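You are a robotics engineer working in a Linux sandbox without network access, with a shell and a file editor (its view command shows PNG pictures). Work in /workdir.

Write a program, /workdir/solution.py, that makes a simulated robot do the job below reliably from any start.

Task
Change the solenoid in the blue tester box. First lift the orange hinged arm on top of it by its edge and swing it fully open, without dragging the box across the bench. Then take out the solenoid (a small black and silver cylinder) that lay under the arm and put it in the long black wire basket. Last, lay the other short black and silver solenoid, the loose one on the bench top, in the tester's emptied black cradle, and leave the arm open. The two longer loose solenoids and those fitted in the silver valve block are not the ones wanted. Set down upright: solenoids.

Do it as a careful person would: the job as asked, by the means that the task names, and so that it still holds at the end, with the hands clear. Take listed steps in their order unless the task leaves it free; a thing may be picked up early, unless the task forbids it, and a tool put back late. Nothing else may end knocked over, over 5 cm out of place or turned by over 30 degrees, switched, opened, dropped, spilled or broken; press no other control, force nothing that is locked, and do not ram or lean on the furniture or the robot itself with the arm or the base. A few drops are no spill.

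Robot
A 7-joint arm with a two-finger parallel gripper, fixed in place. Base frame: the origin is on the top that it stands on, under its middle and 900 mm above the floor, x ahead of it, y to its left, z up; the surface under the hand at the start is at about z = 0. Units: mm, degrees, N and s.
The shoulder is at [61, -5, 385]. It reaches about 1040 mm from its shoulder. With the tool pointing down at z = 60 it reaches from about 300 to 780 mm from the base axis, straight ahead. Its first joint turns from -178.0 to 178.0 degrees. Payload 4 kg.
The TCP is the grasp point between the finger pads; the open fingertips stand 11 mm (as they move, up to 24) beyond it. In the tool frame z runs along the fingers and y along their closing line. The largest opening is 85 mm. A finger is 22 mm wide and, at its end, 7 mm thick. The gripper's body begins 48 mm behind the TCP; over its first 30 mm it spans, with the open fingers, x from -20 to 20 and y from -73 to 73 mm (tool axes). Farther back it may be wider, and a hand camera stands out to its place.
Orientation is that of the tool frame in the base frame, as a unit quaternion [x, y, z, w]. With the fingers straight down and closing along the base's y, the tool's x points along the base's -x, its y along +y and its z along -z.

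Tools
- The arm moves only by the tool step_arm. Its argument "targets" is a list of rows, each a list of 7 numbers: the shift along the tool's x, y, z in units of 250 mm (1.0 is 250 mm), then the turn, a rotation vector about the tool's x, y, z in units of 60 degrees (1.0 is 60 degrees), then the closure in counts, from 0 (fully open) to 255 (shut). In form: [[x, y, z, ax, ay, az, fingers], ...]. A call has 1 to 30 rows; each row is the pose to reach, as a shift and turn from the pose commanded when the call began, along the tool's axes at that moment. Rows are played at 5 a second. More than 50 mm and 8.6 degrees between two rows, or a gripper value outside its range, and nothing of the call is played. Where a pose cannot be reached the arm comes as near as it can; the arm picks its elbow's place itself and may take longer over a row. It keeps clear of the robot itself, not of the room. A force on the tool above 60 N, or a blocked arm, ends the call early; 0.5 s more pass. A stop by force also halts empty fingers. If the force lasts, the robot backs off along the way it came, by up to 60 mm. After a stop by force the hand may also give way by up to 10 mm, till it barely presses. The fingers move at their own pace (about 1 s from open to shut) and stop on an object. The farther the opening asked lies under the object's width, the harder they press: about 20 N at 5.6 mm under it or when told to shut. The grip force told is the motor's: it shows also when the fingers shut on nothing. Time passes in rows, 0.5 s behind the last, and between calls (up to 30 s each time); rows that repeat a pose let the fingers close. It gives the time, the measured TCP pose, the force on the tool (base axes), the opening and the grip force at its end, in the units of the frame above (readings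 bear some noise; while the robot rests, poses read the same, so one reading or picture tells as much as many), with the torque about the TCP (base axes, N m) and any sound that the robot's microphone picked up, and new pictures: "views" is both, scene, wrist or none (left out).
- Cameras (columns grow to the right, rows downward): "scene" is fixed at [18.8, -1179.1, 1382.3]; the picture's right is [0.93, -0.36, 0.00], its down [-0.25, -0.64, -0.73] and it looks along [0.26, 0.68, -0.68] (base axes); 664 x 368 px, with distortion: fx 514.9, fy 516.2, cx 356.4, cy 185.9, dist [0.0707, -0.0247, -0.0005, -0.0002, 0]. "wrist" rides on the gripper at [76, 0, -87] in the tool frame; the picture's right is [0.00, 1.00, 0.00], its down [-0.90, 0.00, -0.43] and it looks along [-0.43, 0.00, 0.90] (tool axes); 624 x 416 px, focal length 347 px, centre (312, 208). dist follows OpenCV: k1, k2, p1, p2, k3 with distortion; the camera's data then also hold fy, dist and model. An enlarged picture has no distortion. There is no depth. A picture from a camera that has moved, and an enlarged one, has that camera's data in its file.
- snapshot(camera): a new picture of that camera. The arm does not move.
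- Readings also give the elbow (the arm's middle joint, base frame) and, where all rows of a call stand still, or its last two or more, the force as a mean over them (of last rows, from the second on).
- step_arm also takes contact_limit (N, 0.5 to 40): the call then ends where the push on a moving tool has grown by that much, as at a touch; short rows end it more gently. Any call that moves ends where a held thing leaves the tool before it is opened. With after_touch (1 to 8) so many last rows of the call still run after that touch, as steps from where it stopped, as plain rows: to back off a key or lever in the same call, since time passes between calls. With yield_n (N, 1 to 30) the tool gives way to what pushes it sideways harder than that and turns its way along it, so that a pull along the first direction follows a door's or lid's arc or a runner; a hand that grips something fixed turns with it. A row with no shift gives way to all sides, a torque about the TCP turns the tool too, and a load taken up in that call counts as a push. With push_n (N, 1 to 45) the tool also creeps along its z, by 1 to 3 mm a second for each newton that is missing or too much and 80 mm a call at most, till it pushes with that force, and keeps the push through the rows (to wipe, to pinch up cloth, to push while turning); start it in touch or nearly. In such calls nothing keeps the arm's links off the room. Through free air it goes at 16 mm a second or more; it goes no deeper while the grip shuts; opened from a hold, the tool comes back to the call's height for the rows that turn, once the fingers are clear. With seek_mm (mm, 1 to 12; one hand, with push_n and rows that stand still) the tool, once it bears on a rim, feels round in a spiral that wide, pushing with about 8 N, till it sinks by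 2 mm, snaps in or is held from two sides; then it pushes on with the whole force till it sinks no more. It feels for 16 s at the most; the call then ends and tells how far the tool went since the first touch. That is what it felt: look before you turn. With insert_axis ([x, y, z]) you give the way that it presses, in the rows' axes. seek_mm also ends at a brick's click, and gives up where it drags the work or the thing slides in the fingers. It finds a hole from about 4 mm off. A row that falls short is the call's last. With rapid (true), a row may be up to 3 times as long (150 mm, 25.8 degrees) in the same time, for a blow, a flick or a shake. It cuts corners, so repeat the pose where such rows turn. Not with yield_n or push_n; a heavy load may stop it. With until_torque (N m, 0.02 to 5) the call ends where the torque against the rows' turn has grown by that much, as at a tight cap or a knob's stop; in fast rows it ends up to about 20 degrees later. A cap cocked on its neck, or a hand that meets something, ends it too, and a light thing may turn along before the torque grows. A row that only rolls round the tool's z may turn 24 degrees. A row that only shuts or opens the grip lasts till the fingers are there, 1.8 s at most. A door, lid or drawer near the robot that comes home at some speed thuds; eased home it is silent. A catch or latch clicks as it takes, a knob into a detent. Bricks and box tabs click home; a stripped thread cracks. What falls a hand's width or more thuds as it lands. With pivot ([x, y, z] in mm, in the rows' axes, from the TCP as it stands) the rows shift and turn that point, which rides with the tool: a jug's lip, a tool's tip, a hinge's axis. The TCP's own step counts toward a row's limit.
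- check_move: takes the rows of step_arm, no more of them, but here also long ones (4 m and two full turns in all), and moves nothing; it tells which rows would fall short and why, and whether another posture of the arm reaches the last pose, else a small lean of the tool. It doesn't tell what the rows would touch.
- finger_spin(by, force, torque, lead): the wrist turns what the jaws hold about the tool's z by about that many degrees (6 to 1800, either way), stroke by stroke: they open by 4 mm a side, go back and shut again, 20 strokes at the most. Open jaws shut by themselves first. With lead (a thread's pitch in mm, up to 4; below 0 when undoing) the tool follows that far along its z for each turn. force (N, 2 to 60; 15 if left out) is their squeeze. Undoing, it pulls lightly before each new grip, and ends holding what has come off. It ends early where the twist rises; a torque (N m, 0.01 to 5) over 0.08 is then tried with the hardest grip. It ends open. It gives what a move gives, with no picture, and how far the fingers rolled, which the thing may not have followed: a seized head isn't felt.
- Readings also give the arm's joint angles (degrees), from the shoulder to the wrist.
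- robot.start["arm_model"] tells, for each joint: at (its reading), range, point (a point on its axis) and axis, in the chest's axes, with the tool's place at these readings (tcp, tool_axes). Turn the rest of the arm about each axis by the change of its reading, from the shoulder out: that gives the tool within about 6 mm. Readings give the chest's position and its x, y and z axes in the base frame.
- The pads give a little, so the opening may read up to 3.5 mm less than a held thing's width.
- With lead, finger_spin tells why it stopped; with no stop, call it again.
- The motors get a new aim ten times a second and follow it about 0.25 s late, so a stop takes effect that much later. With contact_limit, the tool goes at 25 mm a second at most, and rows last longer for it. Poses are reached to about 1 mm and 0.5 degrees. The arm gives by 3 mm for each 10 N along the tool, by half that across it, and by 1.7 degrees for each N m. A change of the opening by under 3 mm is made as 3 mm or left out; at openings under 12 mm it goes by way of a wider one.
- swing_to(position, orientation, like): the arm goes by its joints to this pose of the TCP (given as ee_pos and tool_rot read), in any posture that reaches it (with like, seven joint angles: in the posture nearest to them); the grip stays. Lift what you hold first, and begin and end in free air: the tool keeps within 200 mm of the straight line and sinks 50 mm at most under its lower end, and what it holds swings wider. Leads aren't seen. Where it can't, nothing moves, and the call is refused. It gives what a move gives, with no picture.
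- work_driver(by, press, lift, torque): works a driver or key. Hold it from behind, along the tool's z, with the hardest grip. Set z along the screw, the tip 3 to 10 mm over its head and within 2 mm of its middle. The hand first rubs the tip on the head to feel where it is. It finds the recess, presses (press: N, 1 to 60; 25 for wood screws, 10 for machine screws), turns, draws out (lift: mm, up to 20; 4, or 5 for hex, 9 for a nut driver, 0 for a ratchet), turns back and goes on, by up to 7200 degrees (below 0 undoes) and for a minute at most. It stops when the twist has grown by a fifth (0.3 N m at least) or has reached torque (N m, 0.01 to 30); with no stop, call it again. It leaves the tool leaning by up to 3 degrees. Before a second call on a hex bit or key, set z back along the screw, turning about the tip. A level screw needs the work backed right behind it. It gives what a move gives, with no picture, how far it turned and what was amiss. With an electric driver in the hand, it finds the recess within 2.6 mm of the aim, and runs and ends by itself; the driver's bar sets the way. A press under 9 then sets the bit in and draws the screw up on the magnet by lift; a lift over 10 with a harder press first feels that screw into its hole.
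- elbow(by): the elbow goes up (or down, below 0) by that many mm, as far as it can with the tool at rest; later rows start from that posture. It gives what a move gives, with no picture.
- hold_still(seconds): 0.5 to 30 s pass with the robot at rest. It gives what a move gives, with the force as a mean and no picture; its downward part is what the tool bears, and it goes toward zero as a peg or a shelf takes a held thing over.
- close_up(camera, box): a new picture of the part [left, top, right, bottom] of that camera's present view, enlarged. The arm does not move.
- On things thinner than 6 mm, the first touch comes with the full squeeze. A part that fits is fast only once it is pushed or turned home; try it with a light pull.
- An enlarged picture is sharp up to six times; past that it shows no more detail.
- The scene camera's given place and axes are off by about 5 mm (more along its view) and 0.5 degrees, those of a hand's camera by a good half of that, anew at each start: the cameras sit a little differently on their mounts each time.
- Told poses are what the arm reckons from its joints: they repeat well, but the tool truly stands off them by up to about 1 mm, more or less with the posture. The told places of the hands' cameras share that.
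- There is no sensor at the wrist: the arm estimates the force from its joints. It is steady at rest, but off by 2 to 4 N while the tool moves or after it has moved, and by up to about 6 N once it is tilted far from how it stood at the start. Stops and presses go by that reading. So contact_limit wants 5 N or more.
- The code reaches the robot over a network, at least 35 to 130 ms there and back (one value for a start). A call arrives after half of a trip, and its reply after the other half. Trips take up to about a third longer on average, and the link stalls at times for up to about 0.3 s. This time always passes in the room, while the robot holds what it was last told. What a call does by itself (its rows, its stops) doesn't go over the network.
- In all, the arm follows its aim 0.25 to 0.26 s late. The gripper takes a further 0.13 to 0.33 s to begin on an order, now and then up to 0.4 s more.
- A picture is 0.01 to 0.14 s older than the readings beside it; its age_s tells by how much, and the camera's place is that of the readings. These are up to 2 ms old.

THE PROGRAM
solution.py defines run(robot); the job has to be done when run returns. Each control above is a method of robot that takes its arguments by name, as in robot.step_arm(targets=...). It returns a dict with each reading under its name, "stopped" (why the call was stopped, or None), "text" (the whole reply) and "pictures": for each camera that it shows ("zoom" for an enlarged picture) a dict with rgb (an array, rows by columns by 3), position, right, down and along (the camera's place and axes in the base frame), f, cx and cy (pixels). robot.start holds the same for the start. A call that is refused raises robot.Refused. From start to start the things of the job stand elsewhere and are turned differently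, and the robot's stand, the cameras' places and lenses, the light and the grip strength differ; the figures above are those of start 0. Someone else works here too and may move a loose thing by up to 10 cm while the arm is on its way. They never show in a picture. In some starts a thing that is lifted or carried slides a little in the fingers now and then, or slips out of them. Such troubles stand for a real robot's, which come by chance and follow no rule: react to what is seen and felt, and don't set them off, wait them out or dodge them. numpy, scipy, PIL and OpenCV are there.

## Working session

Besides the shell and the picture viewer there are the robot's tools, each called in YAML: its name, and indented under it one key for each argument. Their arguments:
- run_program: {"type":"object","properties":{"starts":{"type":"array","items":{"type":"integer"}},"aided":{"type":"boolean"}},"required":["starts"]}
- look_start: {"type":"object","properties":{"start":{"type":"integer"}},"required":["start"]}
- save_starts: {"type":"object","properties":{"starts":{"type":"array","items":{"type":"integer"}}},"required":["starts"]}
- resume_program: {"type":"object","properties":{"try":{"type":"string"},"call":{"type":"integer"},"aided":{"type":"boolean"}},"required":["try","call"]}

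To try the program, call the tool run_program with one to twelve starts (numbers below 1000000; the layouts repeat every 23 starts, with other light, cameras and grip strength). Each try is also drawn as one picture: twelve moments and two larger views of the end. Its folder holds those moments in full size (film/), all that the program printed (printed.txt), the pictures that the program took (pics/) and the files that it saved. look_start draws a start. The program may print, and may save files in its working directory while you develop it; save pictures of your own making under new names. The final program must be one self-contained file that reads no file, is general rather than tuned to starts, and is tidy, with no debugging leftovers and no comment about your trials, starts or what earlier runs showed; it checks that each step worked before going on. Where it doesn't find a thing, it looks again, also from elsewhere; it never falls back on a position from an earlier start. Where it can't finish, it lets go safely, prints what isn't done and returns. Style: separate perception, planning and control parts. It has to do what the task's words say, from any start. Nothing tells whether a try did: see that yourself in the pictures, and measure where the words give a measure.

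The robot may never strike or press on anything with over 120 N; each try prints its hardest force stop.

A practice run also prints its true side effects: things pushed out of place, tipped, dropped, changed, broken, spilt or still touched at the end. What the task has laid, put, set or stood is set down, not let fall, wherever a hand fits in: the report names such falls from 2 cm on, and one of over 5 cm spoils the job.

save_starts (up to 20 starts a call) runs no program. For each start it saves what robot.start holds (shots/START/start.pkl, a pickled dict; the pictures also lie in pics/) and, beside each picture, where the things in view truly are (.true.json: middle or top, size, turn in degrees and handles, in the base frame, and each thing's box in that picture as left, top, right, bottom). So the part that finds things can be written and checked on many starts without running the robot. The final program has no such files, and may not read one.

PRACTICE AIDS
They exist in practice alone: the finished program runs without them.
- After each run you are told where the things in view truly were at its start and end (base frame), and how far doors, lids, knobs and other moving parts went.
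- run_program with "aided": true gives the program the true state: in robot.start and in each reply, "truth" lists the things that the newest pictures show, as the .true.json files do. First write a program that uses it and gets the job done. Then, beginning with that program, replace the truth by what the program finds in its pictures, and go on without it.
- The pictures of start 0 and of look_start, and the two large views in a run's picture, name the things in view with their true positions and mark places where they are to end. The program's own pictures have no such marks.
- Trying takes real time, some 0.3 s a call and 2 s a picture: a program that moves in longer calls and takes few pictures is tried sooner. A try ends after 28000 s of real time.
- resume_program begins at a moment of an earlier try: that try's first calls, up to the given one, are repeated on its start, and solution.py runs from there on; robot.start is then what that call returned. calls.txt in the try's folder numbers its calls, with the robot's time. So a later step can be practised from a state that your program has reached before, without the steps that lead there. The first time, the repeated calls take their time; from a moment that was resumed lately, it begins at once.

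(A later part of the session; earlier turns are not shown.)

```bash
cd /workdir/dev; cat p5_plan.py
```

```text
# ======================================================================================
# Planning
# ======================================================================================

TRAVEL_HEIGHT = 250.0


class Kinematics:
    """The arm in its elbow-up posture, with the upper arm untwisted."""
    LIMITS = np.array([172, 122, 170, 143, 170, 114, 171])
    STRETCH_MARGIN, LEAST_WRIST_BEND = 5.0, 10.0

    def __init__(self, start):
        model = start["arm_model"]
        chest = Pose(np.array(start["chest position"]), np.array(start["chest axes"]).T)
        joints = chest.to_world(model["point"] + [model["tcp"]])
        self.shoulder = np.append(joints[0, :2], joints[1, 2])
        self.upper, self.fore, self.hand = (np.linalg.norm(joints[k + 2] - joints[k]) for k in (1, 3, 5))
        self.stretch = self.upper + self.fore - self.STRETCH_MARGIN

    def bearing(self, point):
        return azimuth(point - self.shoulder)

    def radius(self, point):
        return np.linalg.norm((point - self.shoulder)[:2])

    def polar(self, bearing, radius, z):
        return self.shoulder * [1, 1, 0] + heading(bearing) * radius + UP * z

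    def joints(self, tool):
        """Joint angles for a tool pose; None if it is out of reach or close to a limit."""
        wrist = tool.p - self.hand * tool.R[:, 2] - self.shoulder
        distance = np.linalg.norm(wrist)
        if not abs(self.upper - self.fore) < distance <= self.stretch:
            return None
        elbow = np.arccos((distance ** 2 - self.upper ** 2 - self.fore ** 2) / (2 * self.upper * self.fore))
        lift = np.arccos(wrist[2] / distance) - np.arctan2(self.fore * np.sin(elbow), self.upper + self.fore * np.cos(elbow))
        rest = (turn(UP, azimuth(wrist)) @ turn(Y, np.degrees(lift + elbow))).T @ tool.R @ np.diag([-1, -1, 1])
        angles = np.array([azimuth(wrist), np.degrees(lift), 0, np.degrees(elbow), -azimuth(rest[:, 2]),
                           np.degrees(np.arccos(np.clip(rest[2, 2], -1, 1))), -azimuth([-rest[2, 0], rest[2, 1]])])
        return angles if (np.abs(angles) <= self.LIMITS).all() and angles[5] >= self.LEAST_WRIST_BEND else None

    def reaches(self, *tools):
        return all(self.joints(tool) is not None for tool in tools)

    def spin(self, tool):
        """The tool's turn about its own z, from where its x points away from the shoulder."""
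        return self.to_polar(tool)[5]

    def to_polar(self, tool):
        """A pose as [bearing, radius, z] of the wrist, the lean (2) and the spin; none of them wraps in use."""
        wrist = tool.p - self.hand * tool.R[:, 2]
        local = turn(UP, -self.bearing(wrist)) @ tool.R
        lean = unit(np.cross(-UP, local[:, 2])) * np.degrees(np.arccos(np.clip(-local[2, 2], -1, 1)))
        spin = azimuth(Rotation.from_rotvec(-lean, degrees=True).apply(local[:, 0]))
        return np.array([self.bearing(wrist), self.radius(wrist), wrist[2], lean[0], lean[1], spin])

    def from_polar(self, values):
        bearing, radius, z, lean_x, lean_y, spin = values
        R = turn(UP, bearing) @ Rotation.from_rotvec([lean_x, lean_y, 0], degrees=True).as_matrix() @ pointing_down(spin)
        return Pose(self.polar(bearing, radius, z) + self.hand * R[:, 2], R)

    def raised(self, tool, z):
        """The tool brought up to this height, drawn towards the shoulder as far as the arm's reach asks."""
        tool = tool.at_height(max(z, tool.p[2]))
        wrist = tool.p - self.hand * tool.R[:, 2] - self.shoulder
        excess = np.linalg.norm(wrist[:2]) - np.sqrt(max((self.stretch - 1) ** 2 - wrist[2] ** 2, 0))
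        return tool.moved(-max(excess, 0) * heading(azimuth(wrist)))

    def home(self, bearing):
        return Pose(self.polar(bearing, 380, 400), pointing_down(bearing))

    def route(self, start, goal):
        """Poses from start to goal that go round the base at travel height and keep the wrist within its turn."""
        first, last = (self.to_polar(self.raised(tool, TRAVEL_HEIGHT)) for tool in (start, goal))
        return [self.from_polar(values) for values in np.linspace(first, last, 13)] + [goal]


def in_steps(start, waypoints, mm, degrees):
    """Evenly paced poses through the waypoints, at most `mm` and `degrees` apart, slower at both ends."""
    poses = [start, *waypoints]
    lengths = [max(np.linalg.norm(b.p - a.p) / mm, angle_between(a.R, b.R) / degrees, 1e-6) for a, b in zip(poses, poses[1:])]
    marks = np.concatenate([[0], np.cumsum(lengths)])
    count = int(np.ceil(marks[-1]))
    pace = np.ones(count) if count < 4 else np.concatenate([[0.5], np.ones(count - 1), [0.5]])
    steps = []
    for mark in np.cumsum(pace) / pace.sum() * marks[-1]:
        k = min(np.searchsorted(marks, mark), len(lengths))
        a, b, share = poses[k - 1], poses[k], (mark - marks[k - 1]) / lengths[k - 1]
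        swing = Rotation.from_rotvec(Rotation.from_matrix(a.R.T @ b.R).as_rotvec() * share).as_matrix()
        steps.append(Pose(a.p + (b.p - a.p) * share, a.R @ swing))
    return steps


@dataclass(frozen=True)
class Fork:
    """The fingers as a loose fork round the orange arm's free edge, beside its knob."""
    skew: float
    OPENING, BESIDE_KNOB, BITE = 40.0, 30.0, 12.0

    def at(self, angle, depth=BITE, gap=0.0):
        """The tool in the tester's frame, with the edge `depth` inside the fork and `gap` off the lower finger."""
        lean = turn(X, np.interp(angle, (40, Tester.ARM_OPEN), (30, -5))) @ pointing_down(0)
        edge = Tester.arm_points([self.BESIDE_KNOB, Tester.ARM_LENGTH, -Tester.ARM_HALF_THICKNESS], angle)
        R = lean @ turn(Y, -self.skew)
        return Pose(edge + lean[:, 2] * depth - R[:, 2] * Hand.fingertip(self.OPENING) - R[:, 1] * (self.OPENING / 2 - gap), R)

    def path(self, angle):
        """From before the edge at this angle, onto it, and round to just short of the arm's stop."""
        sweep = [self.at(each) for each in np.linspace(angle, Tester.ARM_OPEN - 3, 27)]
        return [self.at(angle, -25, 3), self.at(angle, self.BITE - 1, 3), *sweep]


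@dataclass(frozen=True)
class Grip:
    """A way to hold a solenoid."""
    centre: float         # along the solenoid, midway between the pads
    width: float
    hold: float           # from the TCP out to the solenoid's axis
    across: bool = False  # whether the fingers close across its axis, not along it
    play: float = 14.0    # how much wider than that they open

    @staticmethod
    def by_ends(kind, depth):
        """The hand can lean far to either side, and so roll the solenoid upright. The fingers reach `depth` past its axis."""
        return Grip(kind.middle[0], kind.length, Hand.fingertip(kind.length) - depth)

    @staticmethod
    def by_shoulders(kind):
        """By the can's two faces, above the nozzle: less firm, but the solenoid hangs out beyond the fingertips."""
        width = kind.FRONT - kind.back
        return Grip(kind.FRONT - width / 2, width, Hand.fingertip(width) + kind.NOZZLE_RADIUS + 1)

    @staticmethod
    def by_block(kind):
        """An upright solenoid hangs out farther still like this."""
        return Grip(0.0, kind.BLOCK_LENGTH, Hand.fingertip(kind.BLOCK_LENGTH) + kind.RADIUS + 1)

    @staticmethod
    def by_can(kind, depth, play=14.0):
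        """For a solenoid with an end that the fingers cannot get at."""
        return Grip(-18.5, 2 * kind.RADIUS, Hand.fingertip(2 * kind.RADIUS) - depth, True, play)

    @staticmethod
    def by_nozzle(kind):
        """For a solenoid that stands on its back."""
        return Grip(kind.FRONT + 3, 2 * kind.NOZZLE_RADIUS, Hand.fingertip(2 * kind.NOZZLE_RADIUS), True, 18.0)

    @property
    def opening(self):
        return self.width + self.play

    def held(self, side, lean):
        """The solenoid's pose in the tool frame, with the hand leaning about its axis; `side` says which way round."""
        R = turn(UP, 90 * self.across) @ turn(Y, lean) @ np.column_stack([side * Y, side * X, -UP])
        return Pose(UP * self.hold - R[:, 0] * self.centre, R)

    def tools(self, pose, side, rows):
        """Origins and axes of the tool on a lying solenoid, for rows of [twist about the vertical, tip towards
        the nozzle, lean about the axis, offset along the pads]. A finger on the nozzle's side keeps its depth."""
        level, square = pose.turned(X, -roll_of(pose)), self.held(side, 0).inverse()
        pivot = X * (self.centre + (0 if self.across else self.width / 2))
        swings = Rotation.from_euler("ZYX", rows[:, :3] * [1, -1, 1], degrees=True).as_matrix()
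        arms = square.p - pivot + rows[:, 3:] * (X if self.across else Y)
        return level.to_world(pivot + np.einsum("nij,nj->ni", swings, arms)), level.R @ swings @ square.R

    def misfit(self, row):
        """A cost for pads that do not close squarely on the solenoid."""
        return 4 * np.abs(row[0]) + (0.2 if self.across else 2.5) * np.abs(row[1]) + 3 * np.abs(row[3])

    def held_after(self, pose, side, row):
        """The solenoid's pose in the tool frame once the pads have squared it up."""
        p, R = self.tools(pose, side, np.array([row * [0, self.across, 1, 1]]))
        return Pose(p[0], R[0]).inverse() * pose


@dataclass(frozen=True)
class SetDown:
    """A way into the basket: waypoints from above the rim down, and the gap left under the solenoid."""
    path: list
    gap: float
    pitch: float
    lean: float

    def moved(self, shift):
        return replace(self, path=[pose.moved(shift) for pose in self.path])


@dataclass(frozen=True)
class Grasp:
    grip: Grip
    tool: Pose
    held: Pose
    set_down: SetDown = None

    def following(self, planned, seen):
        """Carried over to a slightly different pose of the solenoid, keeping the hand's lean."""
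        swing = turn(UP, Rotation.from_matrix(seen.R @ planned.R.T).as_rotvec(degrees=True)[2])
        centre = X * self.grip.centre
        return replace(self, tool=Pose(seen.to_world(centre) + swing @ (self.tool.p - planned.to_world(centre)),
                                       swing @ self.tool.R))


def lift_over_rim(positions, orientations, boxes, margin):
    """How far each tool pose (in the basket's frame) has to rise for these boxes to pass down clear of the walls."""
    rings = [rectangle_outline(Basket.HALF_LENGTH + out, Basket.HALF_WIDTH + out, Basket.RIM, 6)
             for out in (-1 - margin, Basket.WIRE + margin)]
    hooks = lattice((-162, 162), (-40, -33, 33, 40), [Basket.RIM])
    rim = np.vstack(rings + [hooks])
    rim = rim[np.abs(rim[:, 0] - positions[:, 0].mean()) < 140 + np.ptp(positions[:, 0]) / 2]
    starts = ((rim - positions[:, None]) @ orientations).astype(np.float32)
    upward = np.where(np.abs(orientations[:, None, 2]) < 1e-4, 1e-4, orientations[:, None, 2]).astype(np.float32)
    lift = np.full(len(positions), -np.inf)
    for low, high in np.asarray(boxes, np.float32):
        one, other = (low - starts) / upward, (high - starts) / upward
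        near, far = np.minimum(one, other), np.maximum(one, other)
        enter = np.maximum(np.maximum(near[..., 0], near[..., 1]), near[..., 2])
        leave = np.minimum(np.minimum(far[..., 0], far[..., 1]), far[..., 2])
        lift = np.maximum(lift, np.where(enter < leave, -enter, -np.inf).max(1, initial=-np.inf))
    return lift


class Workplace:
    """What is known of the tester and the basket, and the poses planned from that."""
    MOST_LEAN = 50.0

    def __init__(self, arm):
        self.arm, self.tester, self.basket = arm, None, None

    def near_end_first(self, basket):
        """The basket's pose with its x running away from the robot or to the robot's right."""
        return basket if basket.R[:, 0] @ heading(self.arm.bearing(basket.p) - 45) > 0 else basket.turned(UP, 180)

    # ---- where things lie ----

    def in_basket(self, points):
        if self.basket is None:
            return False
        return (np.abs(self.basket.to_local(points)[..., :2]) < (Basket.HALF_LENGTH, Basket.HALF_WIDTH)).all(-1)

    def over_tester(self, points, half_size=(Tester.HALF_LENGTH, Tester.HALF_DEPTH)):
        return (np.abs(self.tester.to_local(points)[..., :2]) < half_size).all(-1)

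    def resting(self, points):
        """The points at the height of the axis of a solenoid that lies there."""
        on_base = self.over_tester(points, (Tester.BASE_HALF_LENGTH, Tester.BASE_HALF_DEPTH))
        floor = np.select([on_base, self.over_tester(points), self.in_basket(points)],
                          [Tester.CRADLE_FLOOR, Tester.TOP, Basket.FLOOR])
        return points * [1, 1, 0] + UP * (floor[..., None] + Solenoid.RADIUS)

    def in_cradle(self, kind, pose):
        x, y, z = self.tester.to_local(pose.to_world(kind.middle))
        return (abs(x) < Tester.RAIL_HALF_LENGTH - kind.length / 2 + 2 and abs(y) < 6
                and abs(z - Tester.CRADLE_FLOOR - kind.RADIUS) < 4 and abs(wrap(pose.yaw - self.tester.yaw, 180)) < 12)

    # ---- poses to look from ----

    def survey_poses(self):
        """High views that between them cover the bench round the robot."""
        return [Pose(self.arm.polar(bearing, 430, 400), pointing_down(bearing)).turned(Y, 20) for bearing in (0, -45, -90, 45, 90)]

    def overview(self, point):
        """A high pose that has this place well inside the hand camera's picture."""
        bearing = self.arm.bearing(point)
        return self.arm.raised(Pose(point * [1, 1, 0] + heading(bearing) * 30, pointing_down(bearing)), 360)

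    def calibration_poses(self, point):
        """Three views of a place, turned and raised enough to tell the camera's errors from the place's own."""
        bearing = self.arm.bearing(point)
        return [Pose(point + UP * height - heading(bearing + spin) * back, pointing_down(bearing + spin))
                for spin, height, back in ((80, 110, 40), (0, 220, 20), (-80, 110, 40))]

    def view_of_basket(self, basket, mount):
        """A reachable pose with the camera as nearly over the basket's middle as may be, and all of it in view."""
        rim = basket.to_world(rectangle_outline(Basket.HALF_LENGTH, Basket.HALF_WIDTH, Basket.RIM, 90))
        for place in sorted(lattice(range(0, -301, -20), range(0, -121, -20), (410, 440, 470)),
                            key=lambda place: np.hypot(place[0], 3 * place[1]) + place[2]):
            eye = basket.to_world(place)
            ahead = unit(rim.mean(0) - eye)
            for swivel, dip in itertools.product((0, 25, 50), (9, 3)):
                right = turn(UP, -swivel) @ basket.R[:, 0]
                right = unit(right - ahead * (right @ ahead))
                camera = Pose(eye, np.column_stack([right, np.cross(ahead, right), ahead])).turned(X, -dip)
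                seen = camera.to_local(rim)
                if (np.abs(seen[:, :2] / seen[:, 2:]) < Hand.FIELD_OF_VIEW).all() and self.arm.reaches(camera * mount.inverse()):
                    return camera * mount.inverse()
        return None

    def view_of(self, point, mount):
        """A pose at travel height or above that has this place in good view."""
        if self.in_basket(point):
            return self.view_of_basket(self.basket, mount)
        from_front = Pose(self.tester.p + UP * TRAVEL_HEIGHT, pointing_down(self.tester.yaw - 90))
        if self.over_tester(point) and self.arm.reaches(from_front):
            return from_front
        bearing, radius = self.arm.bearing(point), self.arm.radius(point)
        tool = Pose(self.arm.polar(bearing, max(radius - 30, 275), TRAVEL_HEIGHT), pointing_down(bearing))
        return self.arm.raised(tool.turned(Y, np.clip((radius - 650) / 8, 0, 30)), TRAVEL_HEIGHT)

    def side_views(self, pose):
        """Poses that show a solenoid from either side."""
        height = max(pose.p[2] + 110, Basket.RIM + 36)
        for side in (90, -90):
            tools = (Pose(pose.at_height(height).p + heading(yaw) * (height - pose.p[2]) / 4, pointing_down(yaw))
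                     for yaw in pose.yaw + side + np.array([0, 25, -25]))
            yield from itertools.islice((tool for tool in tools if self.arm.reaches(tool, self.arm.raised(tool, TRAVEL_HEIGHT))
                                         and self.hand_is_clear(tool, Hand.WIDEST)), 1)

    def search_views(self, point, mount):
        """Where to look for a solenoid that went missing at this point: (pose, middle of the area, its radius)."""
        areas = [(point, 150)] + [(thing.p, radius) for thing, radius in ((self.tester, 150), (self.basket, 150))
                                  if np.linalg.norm((thing.p - point)[:2]) < 350]
        views = [(self.view_of(middle, mount), middle, radius) for middle, radius in areas] + [(self.overview(point), point, 290)]
        return [view for view in views if view[0] is not None and self.arm.reaches(view[0])]

    # ---- room for the hand ----

    def hand_is_clear(self, tool, opening):
        points = tool.to_world(hand_points(round(opening)))
        if points[:, 2].min() < (Basket.FLOOR if self.in_basket(tool.p) else 0) + 1:
            return False
        x, y, z = self.tester.to_local(points).T
        behind_arm = (y - Tester.HINGE[1]) - (z - Tester.HINGE[2]) * np.tan(np.radians(Tester.ARM_OPEN - 90))
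        if ((np.abs(x) < 57) & (behind_arm > -10) & (behind_arm < 30) & (z < Tester.HINGE[2] + Tester.ARM_LENGTH + 4)).any():
            return False
        if any(((np.abs(x) > x0) & (np.abs(x) < x1) & (y > y0) & (y < y1) & (z < top)).any()
               for (x0, x1), (y0, y1), top in Tester.KEEP_OUT):
            return False
        if self.basket is None or np.linalg.norm((tool.p - self.basket.p)[:2]) > 330:
            return True
        local = self.basket.inverse() * tool
        return lift_over_rim(local.p[None], local.R[None], Hand.boxes(opening), 1.0)[0] <= 0

    def above(self, tool):
        """Where the hand waits before it goes down to this pose."""
        return self.arm.raised(tool, Basket.RIM + 55) if self.in_basket(tool.p) else tool.moved(UP * 50)

    def admits(self, tool, grip):
        return (self.arm.reaches(tool, self.above(tool))
                and all(self.hand_is_clear(tool, opening) for opening in (grip.opening, grip.width)))

    # ---- opening the tester ----

    def plan_opening(self, angle):
        """The fork's path from this opening angle on; None if the robot cannot reach all of it."""
        paths = ([self.tester * pose for pose in Fork(skew).path(angle)] for skew in (22, 11, 0))
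        return next((path for path in paths if self.arm.reaches(*path)), None)

    # ---- into the cradle ----

    def cradle_poses(self, held):
        """Tool poses that lay a solenoid held like this in the cradle: (cost, tool), cheapest first.
        One that is held end on is set on its back's rim, half way over."""
        end, pitch, roll = lattice((0, 180), (0, -45), range(-180, 180, 5)).T
        axes = self.tester.R @ Rotation.from_euler("ZYX", np.column_stack([end, pitch, roll]), degrees=True).as_matrix()
        lean = np.degrees(np.arccos(np.clip(-axes[:, 2] @ held.R[2], -1, 1)))
        costs = 4 * np.abs(roll) + 10 * np.abs(pitch) + 0.3 * lean + 3 * np.maximum(lean - 35, 0) + end / 36
        heights = heading(np.abs(pitch))[:, :2] @ (Solenoid.RADIUS, NEW.length / 2)
        for index in np.argsort(costs):
            for gap in (0.5, 3.0, 6.0) if lean[index] <= self.MOST_LEAN else ():
                middle = self.tester.to_world(UP * (Tester.CRADLE_FLOOR + heights[index] + gap))
                yield costs[index], Pose(middle - axes[index] @ NEW.middle, axes[index]) * held.inverse()

    def plan_laying(self, grip, held):
        """(cost, tool) of the best way into the cradle; the tool is None if there is none."""
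        return next((option for option in self.cradle_poses(held) if self.admits(option[1], grip)), (np.inf, None))

    def grasps(self, kind, pose):
        """Ways to take a solenoid as it lies: (cost, grasp)."""
        free_lean = 35 if self.over_tester(pose.p) else 20  # off the tester, things unseen may stand close by
        leans, can_leans, can_tips = range(-50, 51, 5), range(-25, 26, 5), (0, -10, 10, -25, 25, -40, 40)
        for (extra, grip, *angles), side in itertools.product((
                (0, Grip.by_ends(kind, 9), [0], [0], leans),
                (8, Grip.by_ends(kind, 7), [0], [0], leans),
                (16, Grip.by_ends(kind, 5), range(-12, 13, 6), range(-10, 16, 5), leans),
                (110, Grip.by_shoulders(kind), range(-12, 13, 6), range(0, 16, 5), leans),
                (150, Grip.by_can(kind, 5), (0, -10, 10), can_tips, can_leans),
                (150, Grip.by_can(kind, 5, play=28), (-22, 22, -35, 35), can_tips, can_leans),
                (260, Grip.by_can(kind, 2), (0, -10, 10), can_tips, can_leans)), (1, -1)):
            rows = lattice(*angles, [0])
            for row, tool in zip(rows, map(Pose, *grip.tools(pose, side, rows))):
                slant = np.degrees(np.arccos(np.clip(-tool.R[2, 2], -1, 1)))
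                yield (extra + grip.misfit(row) + 0.3 * slant + 5 * max(slant - free_lean, 0)
                       + 0.2 * max(abs(self.arm.spin(tool)) - 120, 0)), Grasp(grip, tool, grip.held_after(pose, side, row))

    def grasps_on_end(self, kind, pose):
        """Ways to take a standing solenoid; best with the fingers to either side of its block."""
        grip = Grip.by_nozzle(kind)
        for spin, slant in lattice(range(-180, 180, 15), range(-20, 21, 10)):
            R = pointing_down(azimuth(pose.R[:, 2]) + spin) @ turn(Y, slant)
            tool = Pose(pose.to_world(X * (grip.centre + 0.2 * abs(slant))) - R[:, 2] * grip.hold, R)
            yield 2 * abs(slant) + abs(wrap(spin, 180)), Grasp(grip, tool, tool.inverse() * pose)

    def grasps_in_basket(self, kind, pose):
        """The hand only just fits into the basket, so here each way to take a solenoid is searched for."""
        for (extra, grip, lowest, highest), side in itertools.product((
                (0, Grip.by_ends(kind, 3), (-14, -8, -40, -6), (14, 22, 40, 6)),
                (40, Grip.by_shoulders(kind), (-16, -1, -40, -6), (16, 22, 40, 6)),
                (80, Grip.by_can(kind, 3, play=36), (-45, -40, -40, -6), (45, 40, 40, 8))), (1, -1)):

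            def score(rows):
                p, R = grip.tools(self.basket.inverse() * pose, side, rows)
                excess = np.maximum.reduce([self.lowest_in_basket(grip, p, R, Hand.boxes(grip.opening)) - p[:, 2],
                                            self.overreach(p, R), (lowest - rows).max(1), (rows - highest).max(1)])
                return -grip.misfit(rows.T) - 60 * np.maximum(excess, 0)

            for start in (-15, 15):
                row, value = evolve(score, (0, 5, start, 0), np.subtract(highest, lowest) / 4, 14, 120)
                if value > -grip.misfit(row) - 30:
                    tool = Pose(*(values[0] for values in grip.tools(pose, side, row[None])))
                    yield extra - value, Grasp(grip, tool, grip.held_after(pose, side, row))

    def plan_grasp_for_cradle(self, kind, pose, missed):
        """The grasp from which the solenoid can be laid in the cradle most nearly upright, unlike any that missed."""
        grasps = self.grasps_on_end if stands_on_end(pose) else self.grasps_in_basket if self.in_basket(pose.p) else self.grasps
        options = [(cost + 120 * sum(is_near(grasp.tool, tool, 15, 25) for tool in missed), grasp)
                   for cost, grasp in grasps(kind, pose)]
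        best, best_cost = None, np.inf
        for cost, grasp in sorted(options, key=lambda option: option[0]):
            if cost >= best_cost:
                break
            if cost + next(self.cradle_poses(grasp.held), [np.inf])[0] < best_cost and self.admits(grasp.tool, grasp.grip):
                cost += self.plan_laying(grasp.grip, grasp.held)[0]
                if cost < best_cost:
                    best, best_cost = grasp, cost
        DEBUG('grasp', best_cost, best and best.grip.width, best and self.arm.to_polar(best.tool)[3:])
        return best

    # ---- into the basket ----

    def lowest_in_basket(self, grip, positions, orientations, boxes):
        """For tool poses in the basket's frame: the lowest height with the fingers off the floor and the boxes off the walls."""
        pads = np.vstack([corners(box) for width in (grip.width, grip.opening) for box in Hand.fingers(width)[[0, 1, 4, 5]]])
        return np.maximum(Basket.FLOOR + 1.5 - (orientations[:, 2] @ pads.T).min(1),
                          positions[:, 2] + lift_over_rim(positions, orientations, boxes, 3.0))

    def overreach(self, positions, orientations):
        """For tool poses in the basket's frame: how far the arm's stretch or the wrist's turn would be exceeded."""
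        wrists = positions - self.arm.hand * orientations[:, :, 2] - self.basket.to_local(self.arm.shoulder)
        spins = wrap(azimuth(orientations[:, :, 0].T) - azimuth(wrists.T))
        return np.maximum(np.linalg.norm(wrists, axis=1) - self.arm.stretch + 1, (np.abs(spins) - 164) / 5)

    def plan_set_down(self, kind, grip, held, any_roll=False):
        """The hand is about as wide as the basket and the arm near full stretch: search place, turn and lean
        for the least fall. With any_roll the grasp is still to be chosen, and will make up for the lean."""
        entry_shift, entry_height, half_way = -20 * X, Basket.RIM + 35, 80.0
        axis = held.to_world([[kind.back, 0, 0], [kind.FRONT, 0, 0]])
        body = np.array([axis.min(0) - [13, 0, 12], axis.max(0) + [13, 0, 12]])
        boxes = np.vstack([Hand.boxes(grip.opening), [body]])

        def judge(rows):
            R = Rotation.from_euler("ZYX", rows[:, 2:], degrees=True).as_matrix() @ pointing_down(-90)
            p = np.column_stack([rows[:, :2], np.zeros(len(rows))]) - R[:, :, 2] * grip.hold
            rise, solenoid_up = R[:, 2], R[:, 2] @ held.R
            resting = Basket.FLOOR - (rise @ axis.T).min(1) + kind.RADIUS * np.sqrt(1 - solenoid_up[:, 0] ** 2)
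            p[:, 2] = np.maximum(resting, self.lowest_in_basket(grip, p, R, boxes))
            gap, pitch = p[:, 2] - resting, np.abs(rows[:, 3])
            roll = 0 if any_roll else np.abs(np.degrees(np.arctan2(solenoid_up[:, 1], solenoid_up[:, 2])))
            entry = p + entry_shift + UP * (entry_height - resting - gap + grip.hold)[:, None]
            overreach = np.max([self.overreach(place, R) for place in (p, p + UP * half_way, entry)], 0)
            cost = (gap * (1 + pitch / 15) + 0.35 * pitch + 0.08 * np.abs(rows[:, 4]) + 0.05 * np.abs(rows[:, 2])
                    + 0.3 * roll + 2 * np.maximum(roll - 3, 0) + 5 * np.maximum(overreach, 0)
                    + 10 * np.maximum(np.abs(rows[:, 1]) - 28, 0))
            return cost, gap, p, R, entry

        random, best_row, best_cost = np.random.default_rng(0), None, np.inf
        for middle in ([-80, -10, 0, -3, 2], [-75, 10, 0, -12, 14]):
            spread = np.array([20, 10, 6, 8, 8])
            for _ in range(12):
                rows = middle + spread * random.standard_normal((160, 5))
                costs = judge(rows)[0]
                elite = rows[np.argsort(costs)[:16]]
                middle, spread = elite.mean(0), 0.4 * spread + 0.75 * elite.std(0)
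                if costs.min() < best_cost:
                    best_row, best_cost = elite[0], costs.min()
        _, gap, p, R, entry = (values[0] for values in judge(best_row[None]))
        path = [self.basket * Pose(place, R) for place in (entry, p + UP * half_way, p)]
        DEBUG('set-down', grip.width, best_row, gap, best_cost)
        return SetDown(path, gap, abs(best_row[3]), best_row[4]) if self.arm.reaches(*path) else None

    def plan_grasp_for_basket(self, kind, pose):
        """The firmest grasp of an upright solenoid in the cradle that leaves no more than a short fall in the basket.
        The camera faces away from the open arm."""
        side = 1 if (pose.R[:, 0] @ self.tester.R[:, 0]) < 0 else -1
        for grip, longest_fall in ((Grip.by_ends(kind, 8), 4.5), (Grip.by_ends(kind, 5), 5.5), (Grip.by_block(kind), 35)):
            plan = self.plan_set_down(kind, grip, grip.held(side, 0), any_roll=True)
            if plan is not None and plan.gap + plan.pitch / 3 <= longest_fall:
                held = grip.held(side, plan.lean)
                return Grasp(grip, pose * held.inverse(), held, plan)
        return None


@functools.lru_cache(maxsize=None)
def hand_points(opening):
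    """Points that fill the hand, closely on the fingers."""
    boxes = Hand.boxes(opening)
    steps = np.where(boxes[:, 1, 2] > 0, 4.0, 14.0)
    return np.vstack([lattice(*[np.linspace(low, high, int((high - low) / step) + 2) for low, high in box.T])
                      for box, step in zip(boxes, steps)])
```

```bash
cd /workdir/dev; cat p6_control.py p7_job.py
```

```text
# ======================================================================================
# Control
# ======================================================================================

class Setback(Exception):
    """A step did not work, and may be tried again."""


class Dropped(Setback):
    """The held solenoid has left the fingers."""


class Blocked(Setback):
    """The hand met something on its way."""


class FellShort(Setback):
    """The arm did not get to a pose, with nothing in its way."""


class Failure(Exception):
    """The job cannot be finished."""


class Arm:
    """Moves the robot and takes its pictures."""
    ROWS_PER_CALL, TOUCH = 20, 7.0

    def __init__(self, robot):
        self.robot, self.reading = robot, robot.start
        self.kinematics = Kinematics(robot.start)
        self.first_tool, self.first_view = self.tool, View(robot.start["pictures"]["wrist"])
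        self.mount = self.tool.inverse() * self.first_view.camera
        self.camera_error = np.zeros(6)
        self.closure, self.held_width = 0, None

    @property
    def tool(self):
        return Pose(np.array(self.reading["ee_pos"], float), Rotation.from_quat(self.reading["tool_rot"]).as_matrix())

    @property
    def opening(self):
        return self.reading["grip_width"]

    # ---- moves ----

    def play(self, poses, **options):
        """One call of rows, given as poses in the base frame. Returns why it stopped, if it did."""
        here = self.tool
        rows = [[*(here.to_local(pose.p) / 250).tolist(),
                 *(Rotation.from_matrix(here.R.T @ pose.R).as_rotvec(degrees=True) / 60).tolist(), self.closure]
                for pose in poses + poses[-1:]]
        try:
            self.reading = self.robot.step_arm(targets=rows, views="none", **options)
        except self.robot.Refused as refusal:
            raise FellShort(f"a move was refused ({refusal})") from refusal
        if self.reading["stopped"]: DEBUG('stop', self.reading["stopped"][:60], self.tool.p, self.reading["force"])
        self.check_hold()
        return self.reading["stopped"]

    def check_hold(self):
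        if self.held_width is not None and ("left the tool" in (self.reading["stopped"] or "")
                                            or self.opening < self.held_width - 5):
            self.held_width = None
            raise Dropped("the solenoid slipped out of the fingers")

    def is_at(self, pose, mm, degrees):
        return is_near(self.tool, pose, mm, degrees)

    def move(self, waypoints, mm=35.0):
        """Through the waypoints to the last of them."""
        poses = in_steps(self.tool, waypoints, mm, 7.5)
        for first in range(0, len(poses), self.ROWS_PER_CALL):
            part = poses[first:first + self.ROWS_PER_CALL]
            stopped = self.play(part)
            if not stopped and not self.is_at(part[-1], 6, 3) and self.is_at(part[-1], 30, 10):
                DEBUG('lag', self.tool.p, part[-1].p, self.reading["joint angles"], self.reading["force"])
                stopped = self.play(in_steps(self.tool, part[-1:], 10, 3))
            if stopped:
                raise Blocked("the hand met something")
            if not self.is_at(part[-1], 9, 4):
                DEBUG('short', self.tool.p, part[-1].p, self.reading["joint angles"], self.reading["force"])
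                raise FellShort("the arm could not get there")

    def feel(self, waypoints, limit=TOUCH):
        """Slowly through the waypoints, stopping at a touch. Returns the way left to the last of them."""
        poses = in_steps(self.tool, waypoints, 5.0, 3.0)
        for first in range(0, len(poses), self.ROWS_PER_CALL):
            if self.play(poses[first:first + self.ROWS_PER_CALL], contact_limit=limit):
                break
        return float(np.linalg.norm(self.tool.p - waypoints[-1].p))

    def settle(self, goal):
        """Take out what a long move has left of its error."""
        if not self.is_at(goal, 1.0, 0.5):
            self.move([goal])

    def swing_directly(self, goal):
        joints = self.kinematics.joints(goal)
        if joints is None:
            raise FellShort("a pose is out of reach")
        try:
            self.reading = self.robot.swing_to(position=goal.p.tolist(), like=joints.tolist(),
                                               orientation=Rotation.from_matrix(goal.R).as_quat().tolist())
        except self.robot.Refused as refusal:
            raise FellShort(f"a swing was refused ({refusal})") from refusal
        self.check_hold()
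        if self.reading["stopped"]:
            raise Blocked("the hand met something")

    def swing(self, goal):
        """By the joints into the planning posture, in free air; by way of a high pose if no way leads there at once."""
        bearing = self.kinematics.bearing(self.tool.p)
        for by_way_of in ([], *([self.kinematics.home(bearing + aside)] for aside in (0, 30, -30))):
            with contextlib.suppress(FellShort):
                for pose in (*by_way_of, goal):
                    self.swing_directly(pose)
                return
            DEBUG('swing refused')
        raise FellShort("the arm found no way into its working posture")

    def unwind(self):
        """Back into the planning posture; high and close to the base, where the hand has room to swing out."""
        self.rise(TRAVEL_HEIGHT)
        home = self.kinematics.home(self.kinematics.bearing(self.tool.p))
        with contextlib.suppress(FellShort):
            self.move([Pose(home.p, self.tool.R)])
        self.swing(home)

    def travel(self, goal):
        """To a pose, by way of the travel height unless it is close by."""
        if self.is_at(goal, 1.0, 0.5):
            return
        if self.is_at(goal.at_height(self.tool.p[2]), 25, 20):
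            self.move([goal])
        else:
            if self.reading["joint angles"][5] < 0:
                self.unwind()
            try:
                self.move(self.kinematics.route(self.tool, goal))
            except FellShort:
                self.unwind()
                self.move(self.kinematics.route(self.tool, goal))
        self.settle(goal)

    def rise(self, z, mm=25.0):
        self.move([self.kinematics.raised(self.tool, z)], mm)

    # ---- fingers ----

    def set_opening(self, opening):
        self.held_width, self.closure = None, Hand.counts(opening)
        for _ in range(3):
            if abs(self.opening - opening) > 2.5:
                self.play([self.tool] * 3)

    def grip(self, width):
        """Close on something of this width, and check that it is there."""
        self.closure = Hand.counts(width - 10)
        self.play([self.tool] * 7)
        DEBUG('grip', self.opening, self.reading["grasp_force"])
        if not width - 4 < self.opening < width + 2.5:
            raise Setback(f"the fingers closed to {self.opening:.0f} mm instead of {width:.0f}")
        self.held_width = self.opening

    # ---- pictures ----

    def as_view(self, camera, picture):
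        if camera == "scene":
            return View(picture)
        return View(picture, self.camera_error, [self.tool.to_world(corners(box)) for box in Hand.fingers(self.opening)])

    def look(self, camera):
        return self.as_view(camera, self.robot.snapshot(camera=camera)["pictures"][camera])

    def close_up(self, camera, point, radius):
        """An enlarged view that shows `radius` mm round a point."""
        view = View(self.robot.start["pictures"][camera])
        if camera == "wrist":
            point = self.first_tool.to_world(self.tool.to_local(point))
        half = np.clip(radius * view.pixels_per_mm(point) / view.size[1], 1 / 12, 1 / 2) * view.size
        middle = np.clip(view.project(point), half, view.size - half)
        box = np.round([*(middle - half), *(middle + half)]).astype(int).tolist()
        return self.as_view(camera, self.robot.close_up(camera=camera, box=box)["pictures"]["zoom"])


# ======================================================================================
# The job
# ======================================================================================

class Finder:
    """Takes the cameras to where things can be seen, and keeps the workplace up to date."""

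    def __init__(self, arm, place):
        self.arm, self.place = arm, place

    def wide_views(self):
        """The fixed camera's view, then both cameras' from a row of high poses."""
        yield self.arm.look("scene")
        for pose in self.place.survey_poses():
            self.arm.travel(pose)
            yield self.arm.look("wrist")
            yield self.arm.look("scene")

    # ---- the tester ----

    def measure_tester(self):
        plate_middle = Tester.arm_points([0, Tester.ARM_LENGTH / 2, Tester.ARM_HALF_THICKNESS], 0)
        for view in self.wide_views():
            rough = find_tester(view)
            if rough is None:
                continue
            self.arm.swing(self.place.overview(rough.to_world(plate_middle)))
            rough = find_tester(self.arm.look("wrist")) or rough
            point, pictures = rough.to_world(plate_middle), []
            for pose in self.place.calibration_poses(point):
                self.arm.move([pose])
                pictures.append(self.arm.close_up("wrist", point, 70).picture)
            tester, error, misfit = calibrate_on_tester(pictures, rough)
            DEBUG('tester', tester.p[:2], tester.yaw, error, misfit)
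            if misfit < 0.6:
                self.place.tester, self.arm.camera_error = tester, error
                return
        raise Failure("the tester was not found")

    def views_of_tester(self):
        for pose in (self.place.view_of(self.place.tester.p, self.arm.mount), self.place.overview(self.place.tester.p)):
            self.arm.travel(pose)
            yield self.arm.look("wrist")

    def opening_angle(self):
        """Of the orange arm, seen from above. The tester is followed if it has been shifted."""
        for view in self.views_of_tester():
            tester = refit_tester(view, self.place.tester, half_hidden=True) or self.place.tester
            angle, overlap = arm_angle(view, tester)
            DEBUG('arm', angle, overlap)
            if overlap > 0.55:
                self.place.tester = tester
                return angle
        raise Failure("the tester's orange arm is no longer to be seen")

    def angle_from_beside(self):
        """Of the orange arm, with the hand close to its edge."""
        angle, overlap = arm_angle(self.arm.look("wrist"), self.place.tester)
        DEBUG('arm beside', angle, overlap)
        if overlap < 0.6:
            raise Setback("the orange arm is no longer where it was")
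        return angle

    def follow_cradle(self):
        """Take up any shift of the open tester, seen from where the hand is or, if that hides it, from above."""
        for view in itertools.chain([self.arm.look("wrist")], self.views_of_tester()):
            tester = refit_tester(view, self.place.tester)
            if tester is not None:
                self.place.tester = tester
                return
        raise Failure("the tester's cradle is no longer to be seen")

    # ---- the basket ----

    def measure_basket(self):
        known, near = [self.place.basket] if self.place.basket else [], self.place.tester.p
        for guess in itertools.chain(known, (guess for view in self.wide_views() for guess in guess_baskets(view, near))):
            for _ in range(2):
                pose = self.place.view_of_basket(self.place.near_end_first(guess), self.arm.mount)
                if pose is None:
                    break
                self.arm.travel(pose)
                view = self.arm.look("wrist")
                basket = next(filter(None, (fit_basket(view, each) for each in [guess] + guess_baskets(view, guess.p))), None)
                if basket is None:
                    break
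                if np.linalg.norm(basket.p - guess.p) < 50:
                    self.place.basket = self.place.near_end_first(basket)
                    return
                guess = basket
        raise Failure("the wire basket was not found")

    def basket_is_in_place(self):
        """From just above the basket: is it where it was measured? Takes up what error there is."""
        seen = refit_basket(self.arm.look("wrist"), self.place.basket, self.arm.tool.p)
        self.place.basket = seen or self.place.basket
        return seen is not None

    # ---- the solenoids ----

    def matcher_at(self, point, radius):
        return SolenoidMatcher(self.arm.close_up("wrist", point, radius), point)

    def search(self, camera, kind, point, radius):
        """A likely sighting within `radius` of a point, from where the camera stands; None if there is none."""
        view = self.arm.close_up(camera, self.place.resting(point), radius + 38)
        seen = search_solenoid(view, kind, self.place.resting(disc(point, radius, 3)))
        DEBUG('fit', camera, kind.name[:3], radius, seen.pose.p, seen.pose.yaw, pitch_of(seen.pose), roll_of(seen.pose), seen.score)
        if seen.score < Sighting.LIKELY:
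            return None
        if self.place.in_basket(seen.pose.p):
            return seen if kind is OLD else None
        return seen if stands_on_end(seen.pose) or not seen.is_the_other_kind() else None

    def best_places(self, camera, kind, points, radius):
        """Where close-ups round these points show something like this solenoid, best first."""
        found = []
        for seen in filter(None, (self.search(camera, kind, point, radius) for point in points)):
            found.append(seen)
            if seen.score > Sighting.SURE + 3:
                break
        return [seen.pose.p for seen in best_of(found, 2)]

    def likely_places(self, kind, hint):
        """Places worth a close look: first at and round the hint, if there is one, then all over the bench."""
        if hint is not None:
            yield hint
            for pose, middle, radius in self.place.search_views(hint, self.arm.mount):
                self.arm.travel(pose)
                view = self.arm.look("wrist")
                tiles = [tile for tile in disc(middle, radius, 70) if shows_black(view, self.place.resting(disc(tile, 60, 3)))]
                yield from self.best_places("wrist", kind, tiles, 50)
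        for view in self.wide_views():
            yield from self.best_places("wrist" if view.hand else "scene", kind, small_things(view, Solenoid.RADIUS), 24)

    def inspect(self, kind, point):
        """A sighting near a point, from above and, if it may be rolled and can be seen so, from both sides; or None."""
        above = self.place.view_of(point, self.arm.mount)
        if above is None or not self.place.arm.reaches(above):
            return None
        self.arm.travel(above)
        seen = self.search("wrist", kind, point, 35)
        if seen is None or seen.plainly_upright or stands_on_end(seen.pose) or self.place.in_basket(seen.pose.p):
            return seen
        matchers = []
        for pose in self.place.side_views(seen.pose):
            self.arm.travel(pose)
            matchers.append(self.matcher_at(seen.pose.to_world(kind.middle), 50))
        if matchers:
            seen = seen.triangulated(matchers)
            DEBUG('sides', len(matchers), seen.pose.p, seen.pose.yaw, pitch_of(seen.pose), roll_of(seen.pose), seen.score)
        return seen if seen.score > Sighting.LIKELY else None

    def locate(self, kind, hint):
        """The first sighting that is beyond doubt or, when all has been searched, the best of the others."""
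        doubtful = []
        for point in self.likely_places(kind, hint):
            if all(np.linalg.norm((point - seen.pose.p)[:2]) > 15 for seen in doubtful):
                seen = self.inspect(kind, point)
                if seen is not None and (seen.score > Sighting.SURE + 3 or self.place.in_basket(seen.pose.p)):
                    return seen
                doubtful += filter(None, [seen])
        if not doubtful:
            raise Failure(f"the {kind.name} was not found")
        return best_of(doubtful, 1)[0]

    def confirm(self, seen):
        """The sighting made more exact by a look from just above, if the solenoid is still there."""
        matcher = self.matcher_at(seen.pose.to_world(seen.kind.middle), 45)
        now = replace(seen, matchers=(matcher,)).refined(0.9).refined(0.4)
        DEBUG('confirm', now.pose.p, now.pose.yaw, pitch_of(now.pose), roll_of(now.pose), now.score)
        if now.score < Sighting.LIKELY - 4 or not is_near(now.pose, seen.pose, 8, 25):
            raise Setback(f"the {seen.kind.name} is no longer where it was")
        now = replace(now, matchers=(*seen.matchers, matcher)).refined(0.6).refined(0.4)
        DEBUG('  joint', now.pose.p, now.pose.yaw, pitch_of(now.pose), roll_of(now.pose), now.score)
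        return now.settled_on(self.place.resting(now.pose.to_world(seen.kind.middle))[2] - Solenoid.RADIUS)

    def in_hand(self, kind, grasp):
        """The solenoid's pose in the tool frame: the grasp's own unless the hand camera shows that it has slid."""
        expected = self.arm.tool * grasp.held
        seen = Sighting(kind, expected, 0.0, (self.matcher_at(expected.to_world(kind.middle), 40),))
        seen = seen.refined(0.9, (1, 2.5, 3, 3, 5, 8)).refined(0.4)
        DEBUG('in hand', expected.to_local(seen.pose.p), Rotation.from_matrix(expected.R.T @ seen.pose.R).as_rotvec(degrees=True), seen.score)
        if grasp.grip != Grip.by_block(kind):  # the block, which tells the roll, is in sight
            rolled = seen.roll_fitted()
            DEBUG('   rolled', angle_between(rolled.pose.R, expected.R), rolled.score)
            seen = rolled if rolled.score > seen.score + 3 else seen
        slid = seen.slid_from(expected)
        DEBUG('   slid', expected.to_local(slid.p))
        if seen.score < Sighting.SURE or is_near(slid, expected, 2.5, 9):
            return grasp.held
        return self.arm.tool.inverse() * slid


class Job:
    ATTEMPTS, UPRIGHT = 16, 14.0

    def __init__(self, robot):
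        self.arm = Arm(robot)
        self.place = Workplace(self.arm.kinematics)
        self.finder = Finder(self.arm, self.place)
        self.last_seen = {OLD: None, NEW: None}
        self.taken, self.grasp, self.missed, self.fallen = None, None, [], False
        self.basket_in_doubt, self.basket_surveys = True, 0
        self.shortcomings = []
        self.steps = [("open the orange arm", self.open_tester),
                      ("put the old solenoid in the basket", self.remove_old),
                      ("lay the new solenoid in the cradle", self.fit_new),
                      ("leave the orange arm open", self.open_tester)]

    def run(self):
        try:
            while self.steps:
                self.persist(self.steps[0][1])
                self.steps.pop(0)
        except Failure as failure:
            print(f"Stopped, because {failure}.")
        finally:
            self.withdraw()
        left = self.shortcomings + [name for name, _ in self.steps]
        print(f"Not done: {'; '.join(left)}." if left else
              "Done: the old solenoid is in the basket, the new one in the cradle, and the orange arm is open.")

    def persist(self, step):
        """Repeat a step, which looks and then acts, until its look finds the work done."""
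        trouble = "a step had no effect"
        for _ in range(self.ATTEMPTS):
            try:
                self.put_back()
                if step():
                    return
            except (Setback, *FIT_ERRORS) as setback:
                trouble = str(setback)
                print(f"Trying again: {trouble}.")
                DEBUG('SETBACK', trouble)
        raise Failure(trouble)

    # ---- the steps: each returns True once it sees that its work is done ----

    def open_tester(self):
        if self.place.tester is None:
            self.finder.measure_tester()
        angle = self.finder.opening_angle()
        if angle > Tester.ARM_OPEN - 8:
            return True
        angle = angle if angle > 10 else 0.0
        path = self.place.plan_opening(angle)
        if path is None:
            raise Failure("the orange arm is out of reach")
        self.arm.set_opening(Fork.OPENING)
        self.arm.travel(path[0].moved(UP * 40))
        try:
            closer = self.finder.angle_from_beside()
            if closer > Tester.ARM_OPEN - 6:
                return True
            if abs(closer - angle) > 10:
                raise Setback("the orange arm is no longer at the angle it had")
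            self.arm.move(path[:1], 20)
            if self.arm.feel(path[1:2]) > 4:
                self.arm.move(path[:1], 10)
                raise Blocked("the fingers did not get round the orange arm's edge")
            self.arm.move(path[2:], 5.5)
        finally:
            self.arm.rise(self.arm.tool.p[2] + 70)
            self.arm.set_opening(Hand.WIDEST)
        return False

    def remove_old(self):
        if self.basket_in_doubt:
            self.finder.measure_basket()
            self.basket_in_doubt, self.basket_surveys = False, self.basket_surveys + 1
        seen = self.look_for(OLD)
        upright = tilt_of(seen.pose) < self.UPRIGHT
        if upright and self.place.in_cradle(OLD, seen.pose):
            grasp = self.place.plan_grasp_for_basket(OLD, seen.pose)
            if grasp is None:
                raise Failure("the basket is out of reach")
            self.pick(seen, grasp)
            self.set_in_basket(OLD)
            return False
        if self.place.in_basket(seen.pose.p):
            if upright:
                if self.fallen:
                    print("The old solenoid fell into the basket; it lies upright there.")
                return True
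            if len(self.missed) > 1 or self.place.plan_grasp_for_cradle(OLD, seen.pose, self.missed) is None:
                self.shortcomings.append("turn the old solenoid upright (it lies in the basket where the hand cannot take it)")
                return True
        self.bring_to_cradle(seen)
        return False

    def fit_new(self):
        seen = self.look_for(NEW)
        if tilt_of(seen.pose) >= self.UPRIGHT or not self.place.in_cradle(NEW, seen.pose):
            self.bring_to_cradle(seen)
        elif self.fallen:  # it has dropped into its place: set it down properly
            self.take(seen)
            self.put_back()
        else:
            return True
        return False

    # ---- handling a solenoid ----

    def look_for(self, kind):
        self.arm.rise(TRAVEL_HEIGHT)
        self.arm.set_opening(Hand.WIDEST)
        hint = self.last_seen[kind]
        seen = self.finder.locate(kind, self.place.tester.p if hint is None and kind is OLD else hint)
        self.last_seen[kind] = seen.pose.p
        return seen

    @contextlib.contextmanager
    def carrying(self):
        """Note where the solenoid leaves the hand, and whether it is let go or slips."""
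        self.fallen = False
        try:
            yield
        except Dropped:
            self.fallen = True
            raise
        finally:
            if self.arm.held_width is None:
                self.last_seen[self.taken] = (self.arm.tool * self.grasp.held).p

    def pick(self, seen, grasp):
        """Take hold and lift, after a last look from just above unless the basket's mesh is in the way of that."""
        self.grasp = grasp
        self.arm.set_opening(grasp.grip.opening)
        self.arm.travel(self.place.above(grasp.tool))
        try:
            if not self.place.in_basket(seen.pose.p):
                self.grasp = grasp.following(seen.pose, self.finder.confirm(seen).pose)
            self.arm.move([self.place.above(self.grasp.tool)], 20)
            if self.arm.feel([self.grasp.tool]) > 3:
                raise Blocked(f"the fingers met something beside the {seen.kind.name}")
            self.arm.grip(grasp.grip.width)
        except Setback:
            self.missed.append(self.grasp.tool)
            self.let_go(self.place.above(self.grasp.tool))
            raise
        self.taken, self.missed = seen.kind, []
        with self.carrying():
            self.arm.move([self.place.above(self.grasp.tool)], 12)

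    def let_go(self, way_out):
        self.arm.set_opening(self.grasp.grip.opening)
        self.arm.move([way_out], 15)

    def take(self, seen):
        grasp = self.place.plan_grasp_for_cradle(seen.kind, seen.pose, self.missed)
        if grasp is None:
            raise Failure(f"the {seen.kind.name} lies where the hand cannot take it")
        self.pick(seen, grasp)

    def bring_to_cradle(self, seen):
        """Lay the solenoid in the cradle, as nearly upright as one hold allows."""
        kind = seen.kind
        self.take(seen)
        with self.carrying():
            self.arm.travel(self.laying_pose().moved(UP * 90))
            self.finder.follow_cradle()
            self.grasp = replace(self.grasp, held=self.finder.in_hand(kind, self.grasp))
            tool = self.laying_pose()
            self.arm.travel(self.place.above(tool))
            self.arm.move([tool.moved(UP * 22)], 20)
            short = self.arm.feel([tool.moved(-UP)])
            DEBUG('cradle short', short, roll_of(tool * self.grasp.held), self.arm.reading["force"])
            if short > (8 if abs(roll_of(tool * self.grasp.held)) < 50 else 15):
                self.arm.move([self.place.above(tool)], 15)
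                raise Blocked(f"the {kind.name} met something above the cradle")
            self.arm.set_opening(self.grasp.grip.opening)
        self.let_go(self.place.above(tool))

    def laying_pose(self):
        tool = self.place.plan_laying(self.grasp.grip, self.grasp.held)[1]
        if tool is None:
            raise Setback("there is no way into the cradle with this hold")
        return tool

    def set_in_basket(self, kind):
        with self.carrying():
            for offset in (0, 2.5, -2.5):
                plan = self.go_over_basket(kind).moved(self.place.basket.R[:, 1] * offset)
                try:
                    self.arm.move(plan.path[:1], 15)
                    short = self.arm.feel(plan.path[1:])
                    DEBUG('basket short', short, plan.gap, self.arm.reading["force"])
                    if short < 3 or plan.gap + short < 15:
                        self.arm.set_opening(self.grasp.grip.opening)
                        return
                finally:
                    self.arm.move([self.arm.tool] + [pose for pose in plan.path[1::-1] if pose.p[2] > self.arm.tool.p[2]], 15)
        raise Blocked("the hand found no way down into the basket")

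    def go_over_basket(self, kind):
        """Bring the held solenoid just above the rim; returns the way down, fitted to what is seen there."""
        for _ in range(3):
            grasp, planned_for = self.grasp, self.place.basket
            self.arm.travel(grasp.set_down.path[0])
            if not self.finder.basket_is_in_place() and self.basket_surveys < 3:
                self.basket_in_doubt = True
                raise Setback("the basket is no longer where it was")
            held, shift = self.finder.in_hand(kind, grasp), self.place.basket.p - planned_for.p
            if held is grasp.held and np.linalg.norm(shift) < 4:
                self.grasp = replace(grasp, set_down=grasp.set_down.moved(shift))
                return self.grasp.set_down
            plan = self.place.plan_set_down(kind, grasp.grip, held)
            if plan is None or abs(roll_of(plan.path[-1] * held)) > 9 or plan.gap > grasp.set_down.gap + 6:
                raise Setback(f"the {kind.name} cannot be set down upright with this hold")
            self.grasp = replace(grasp, held=held, set_down=plan)
        raise Setback("the basket or the hold looks different each time")

    # ---- leaving things safe ----

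    def put_back(self):
        """Set a solenoid that is still held down where it was taken."""
        if self.arm.held_width is not None:
            above = self.place.above(self.grasp.tool)
            with self.carrying():
                self.arm.travel(above)
                self.arm.feel([self.grasp.tool])
                self.arm.set_opening(self.grasp.grip.opening)
            self.let_go(above)

    def withdraw(self):
        with contextlib.suppress(Setback):
            self.put_back()
        with contextlib.suppress(Setback):
            self.arm.rise(TRAVEL_HEIGHT + 50)


def run(robot):
    Job(robot).run()
```

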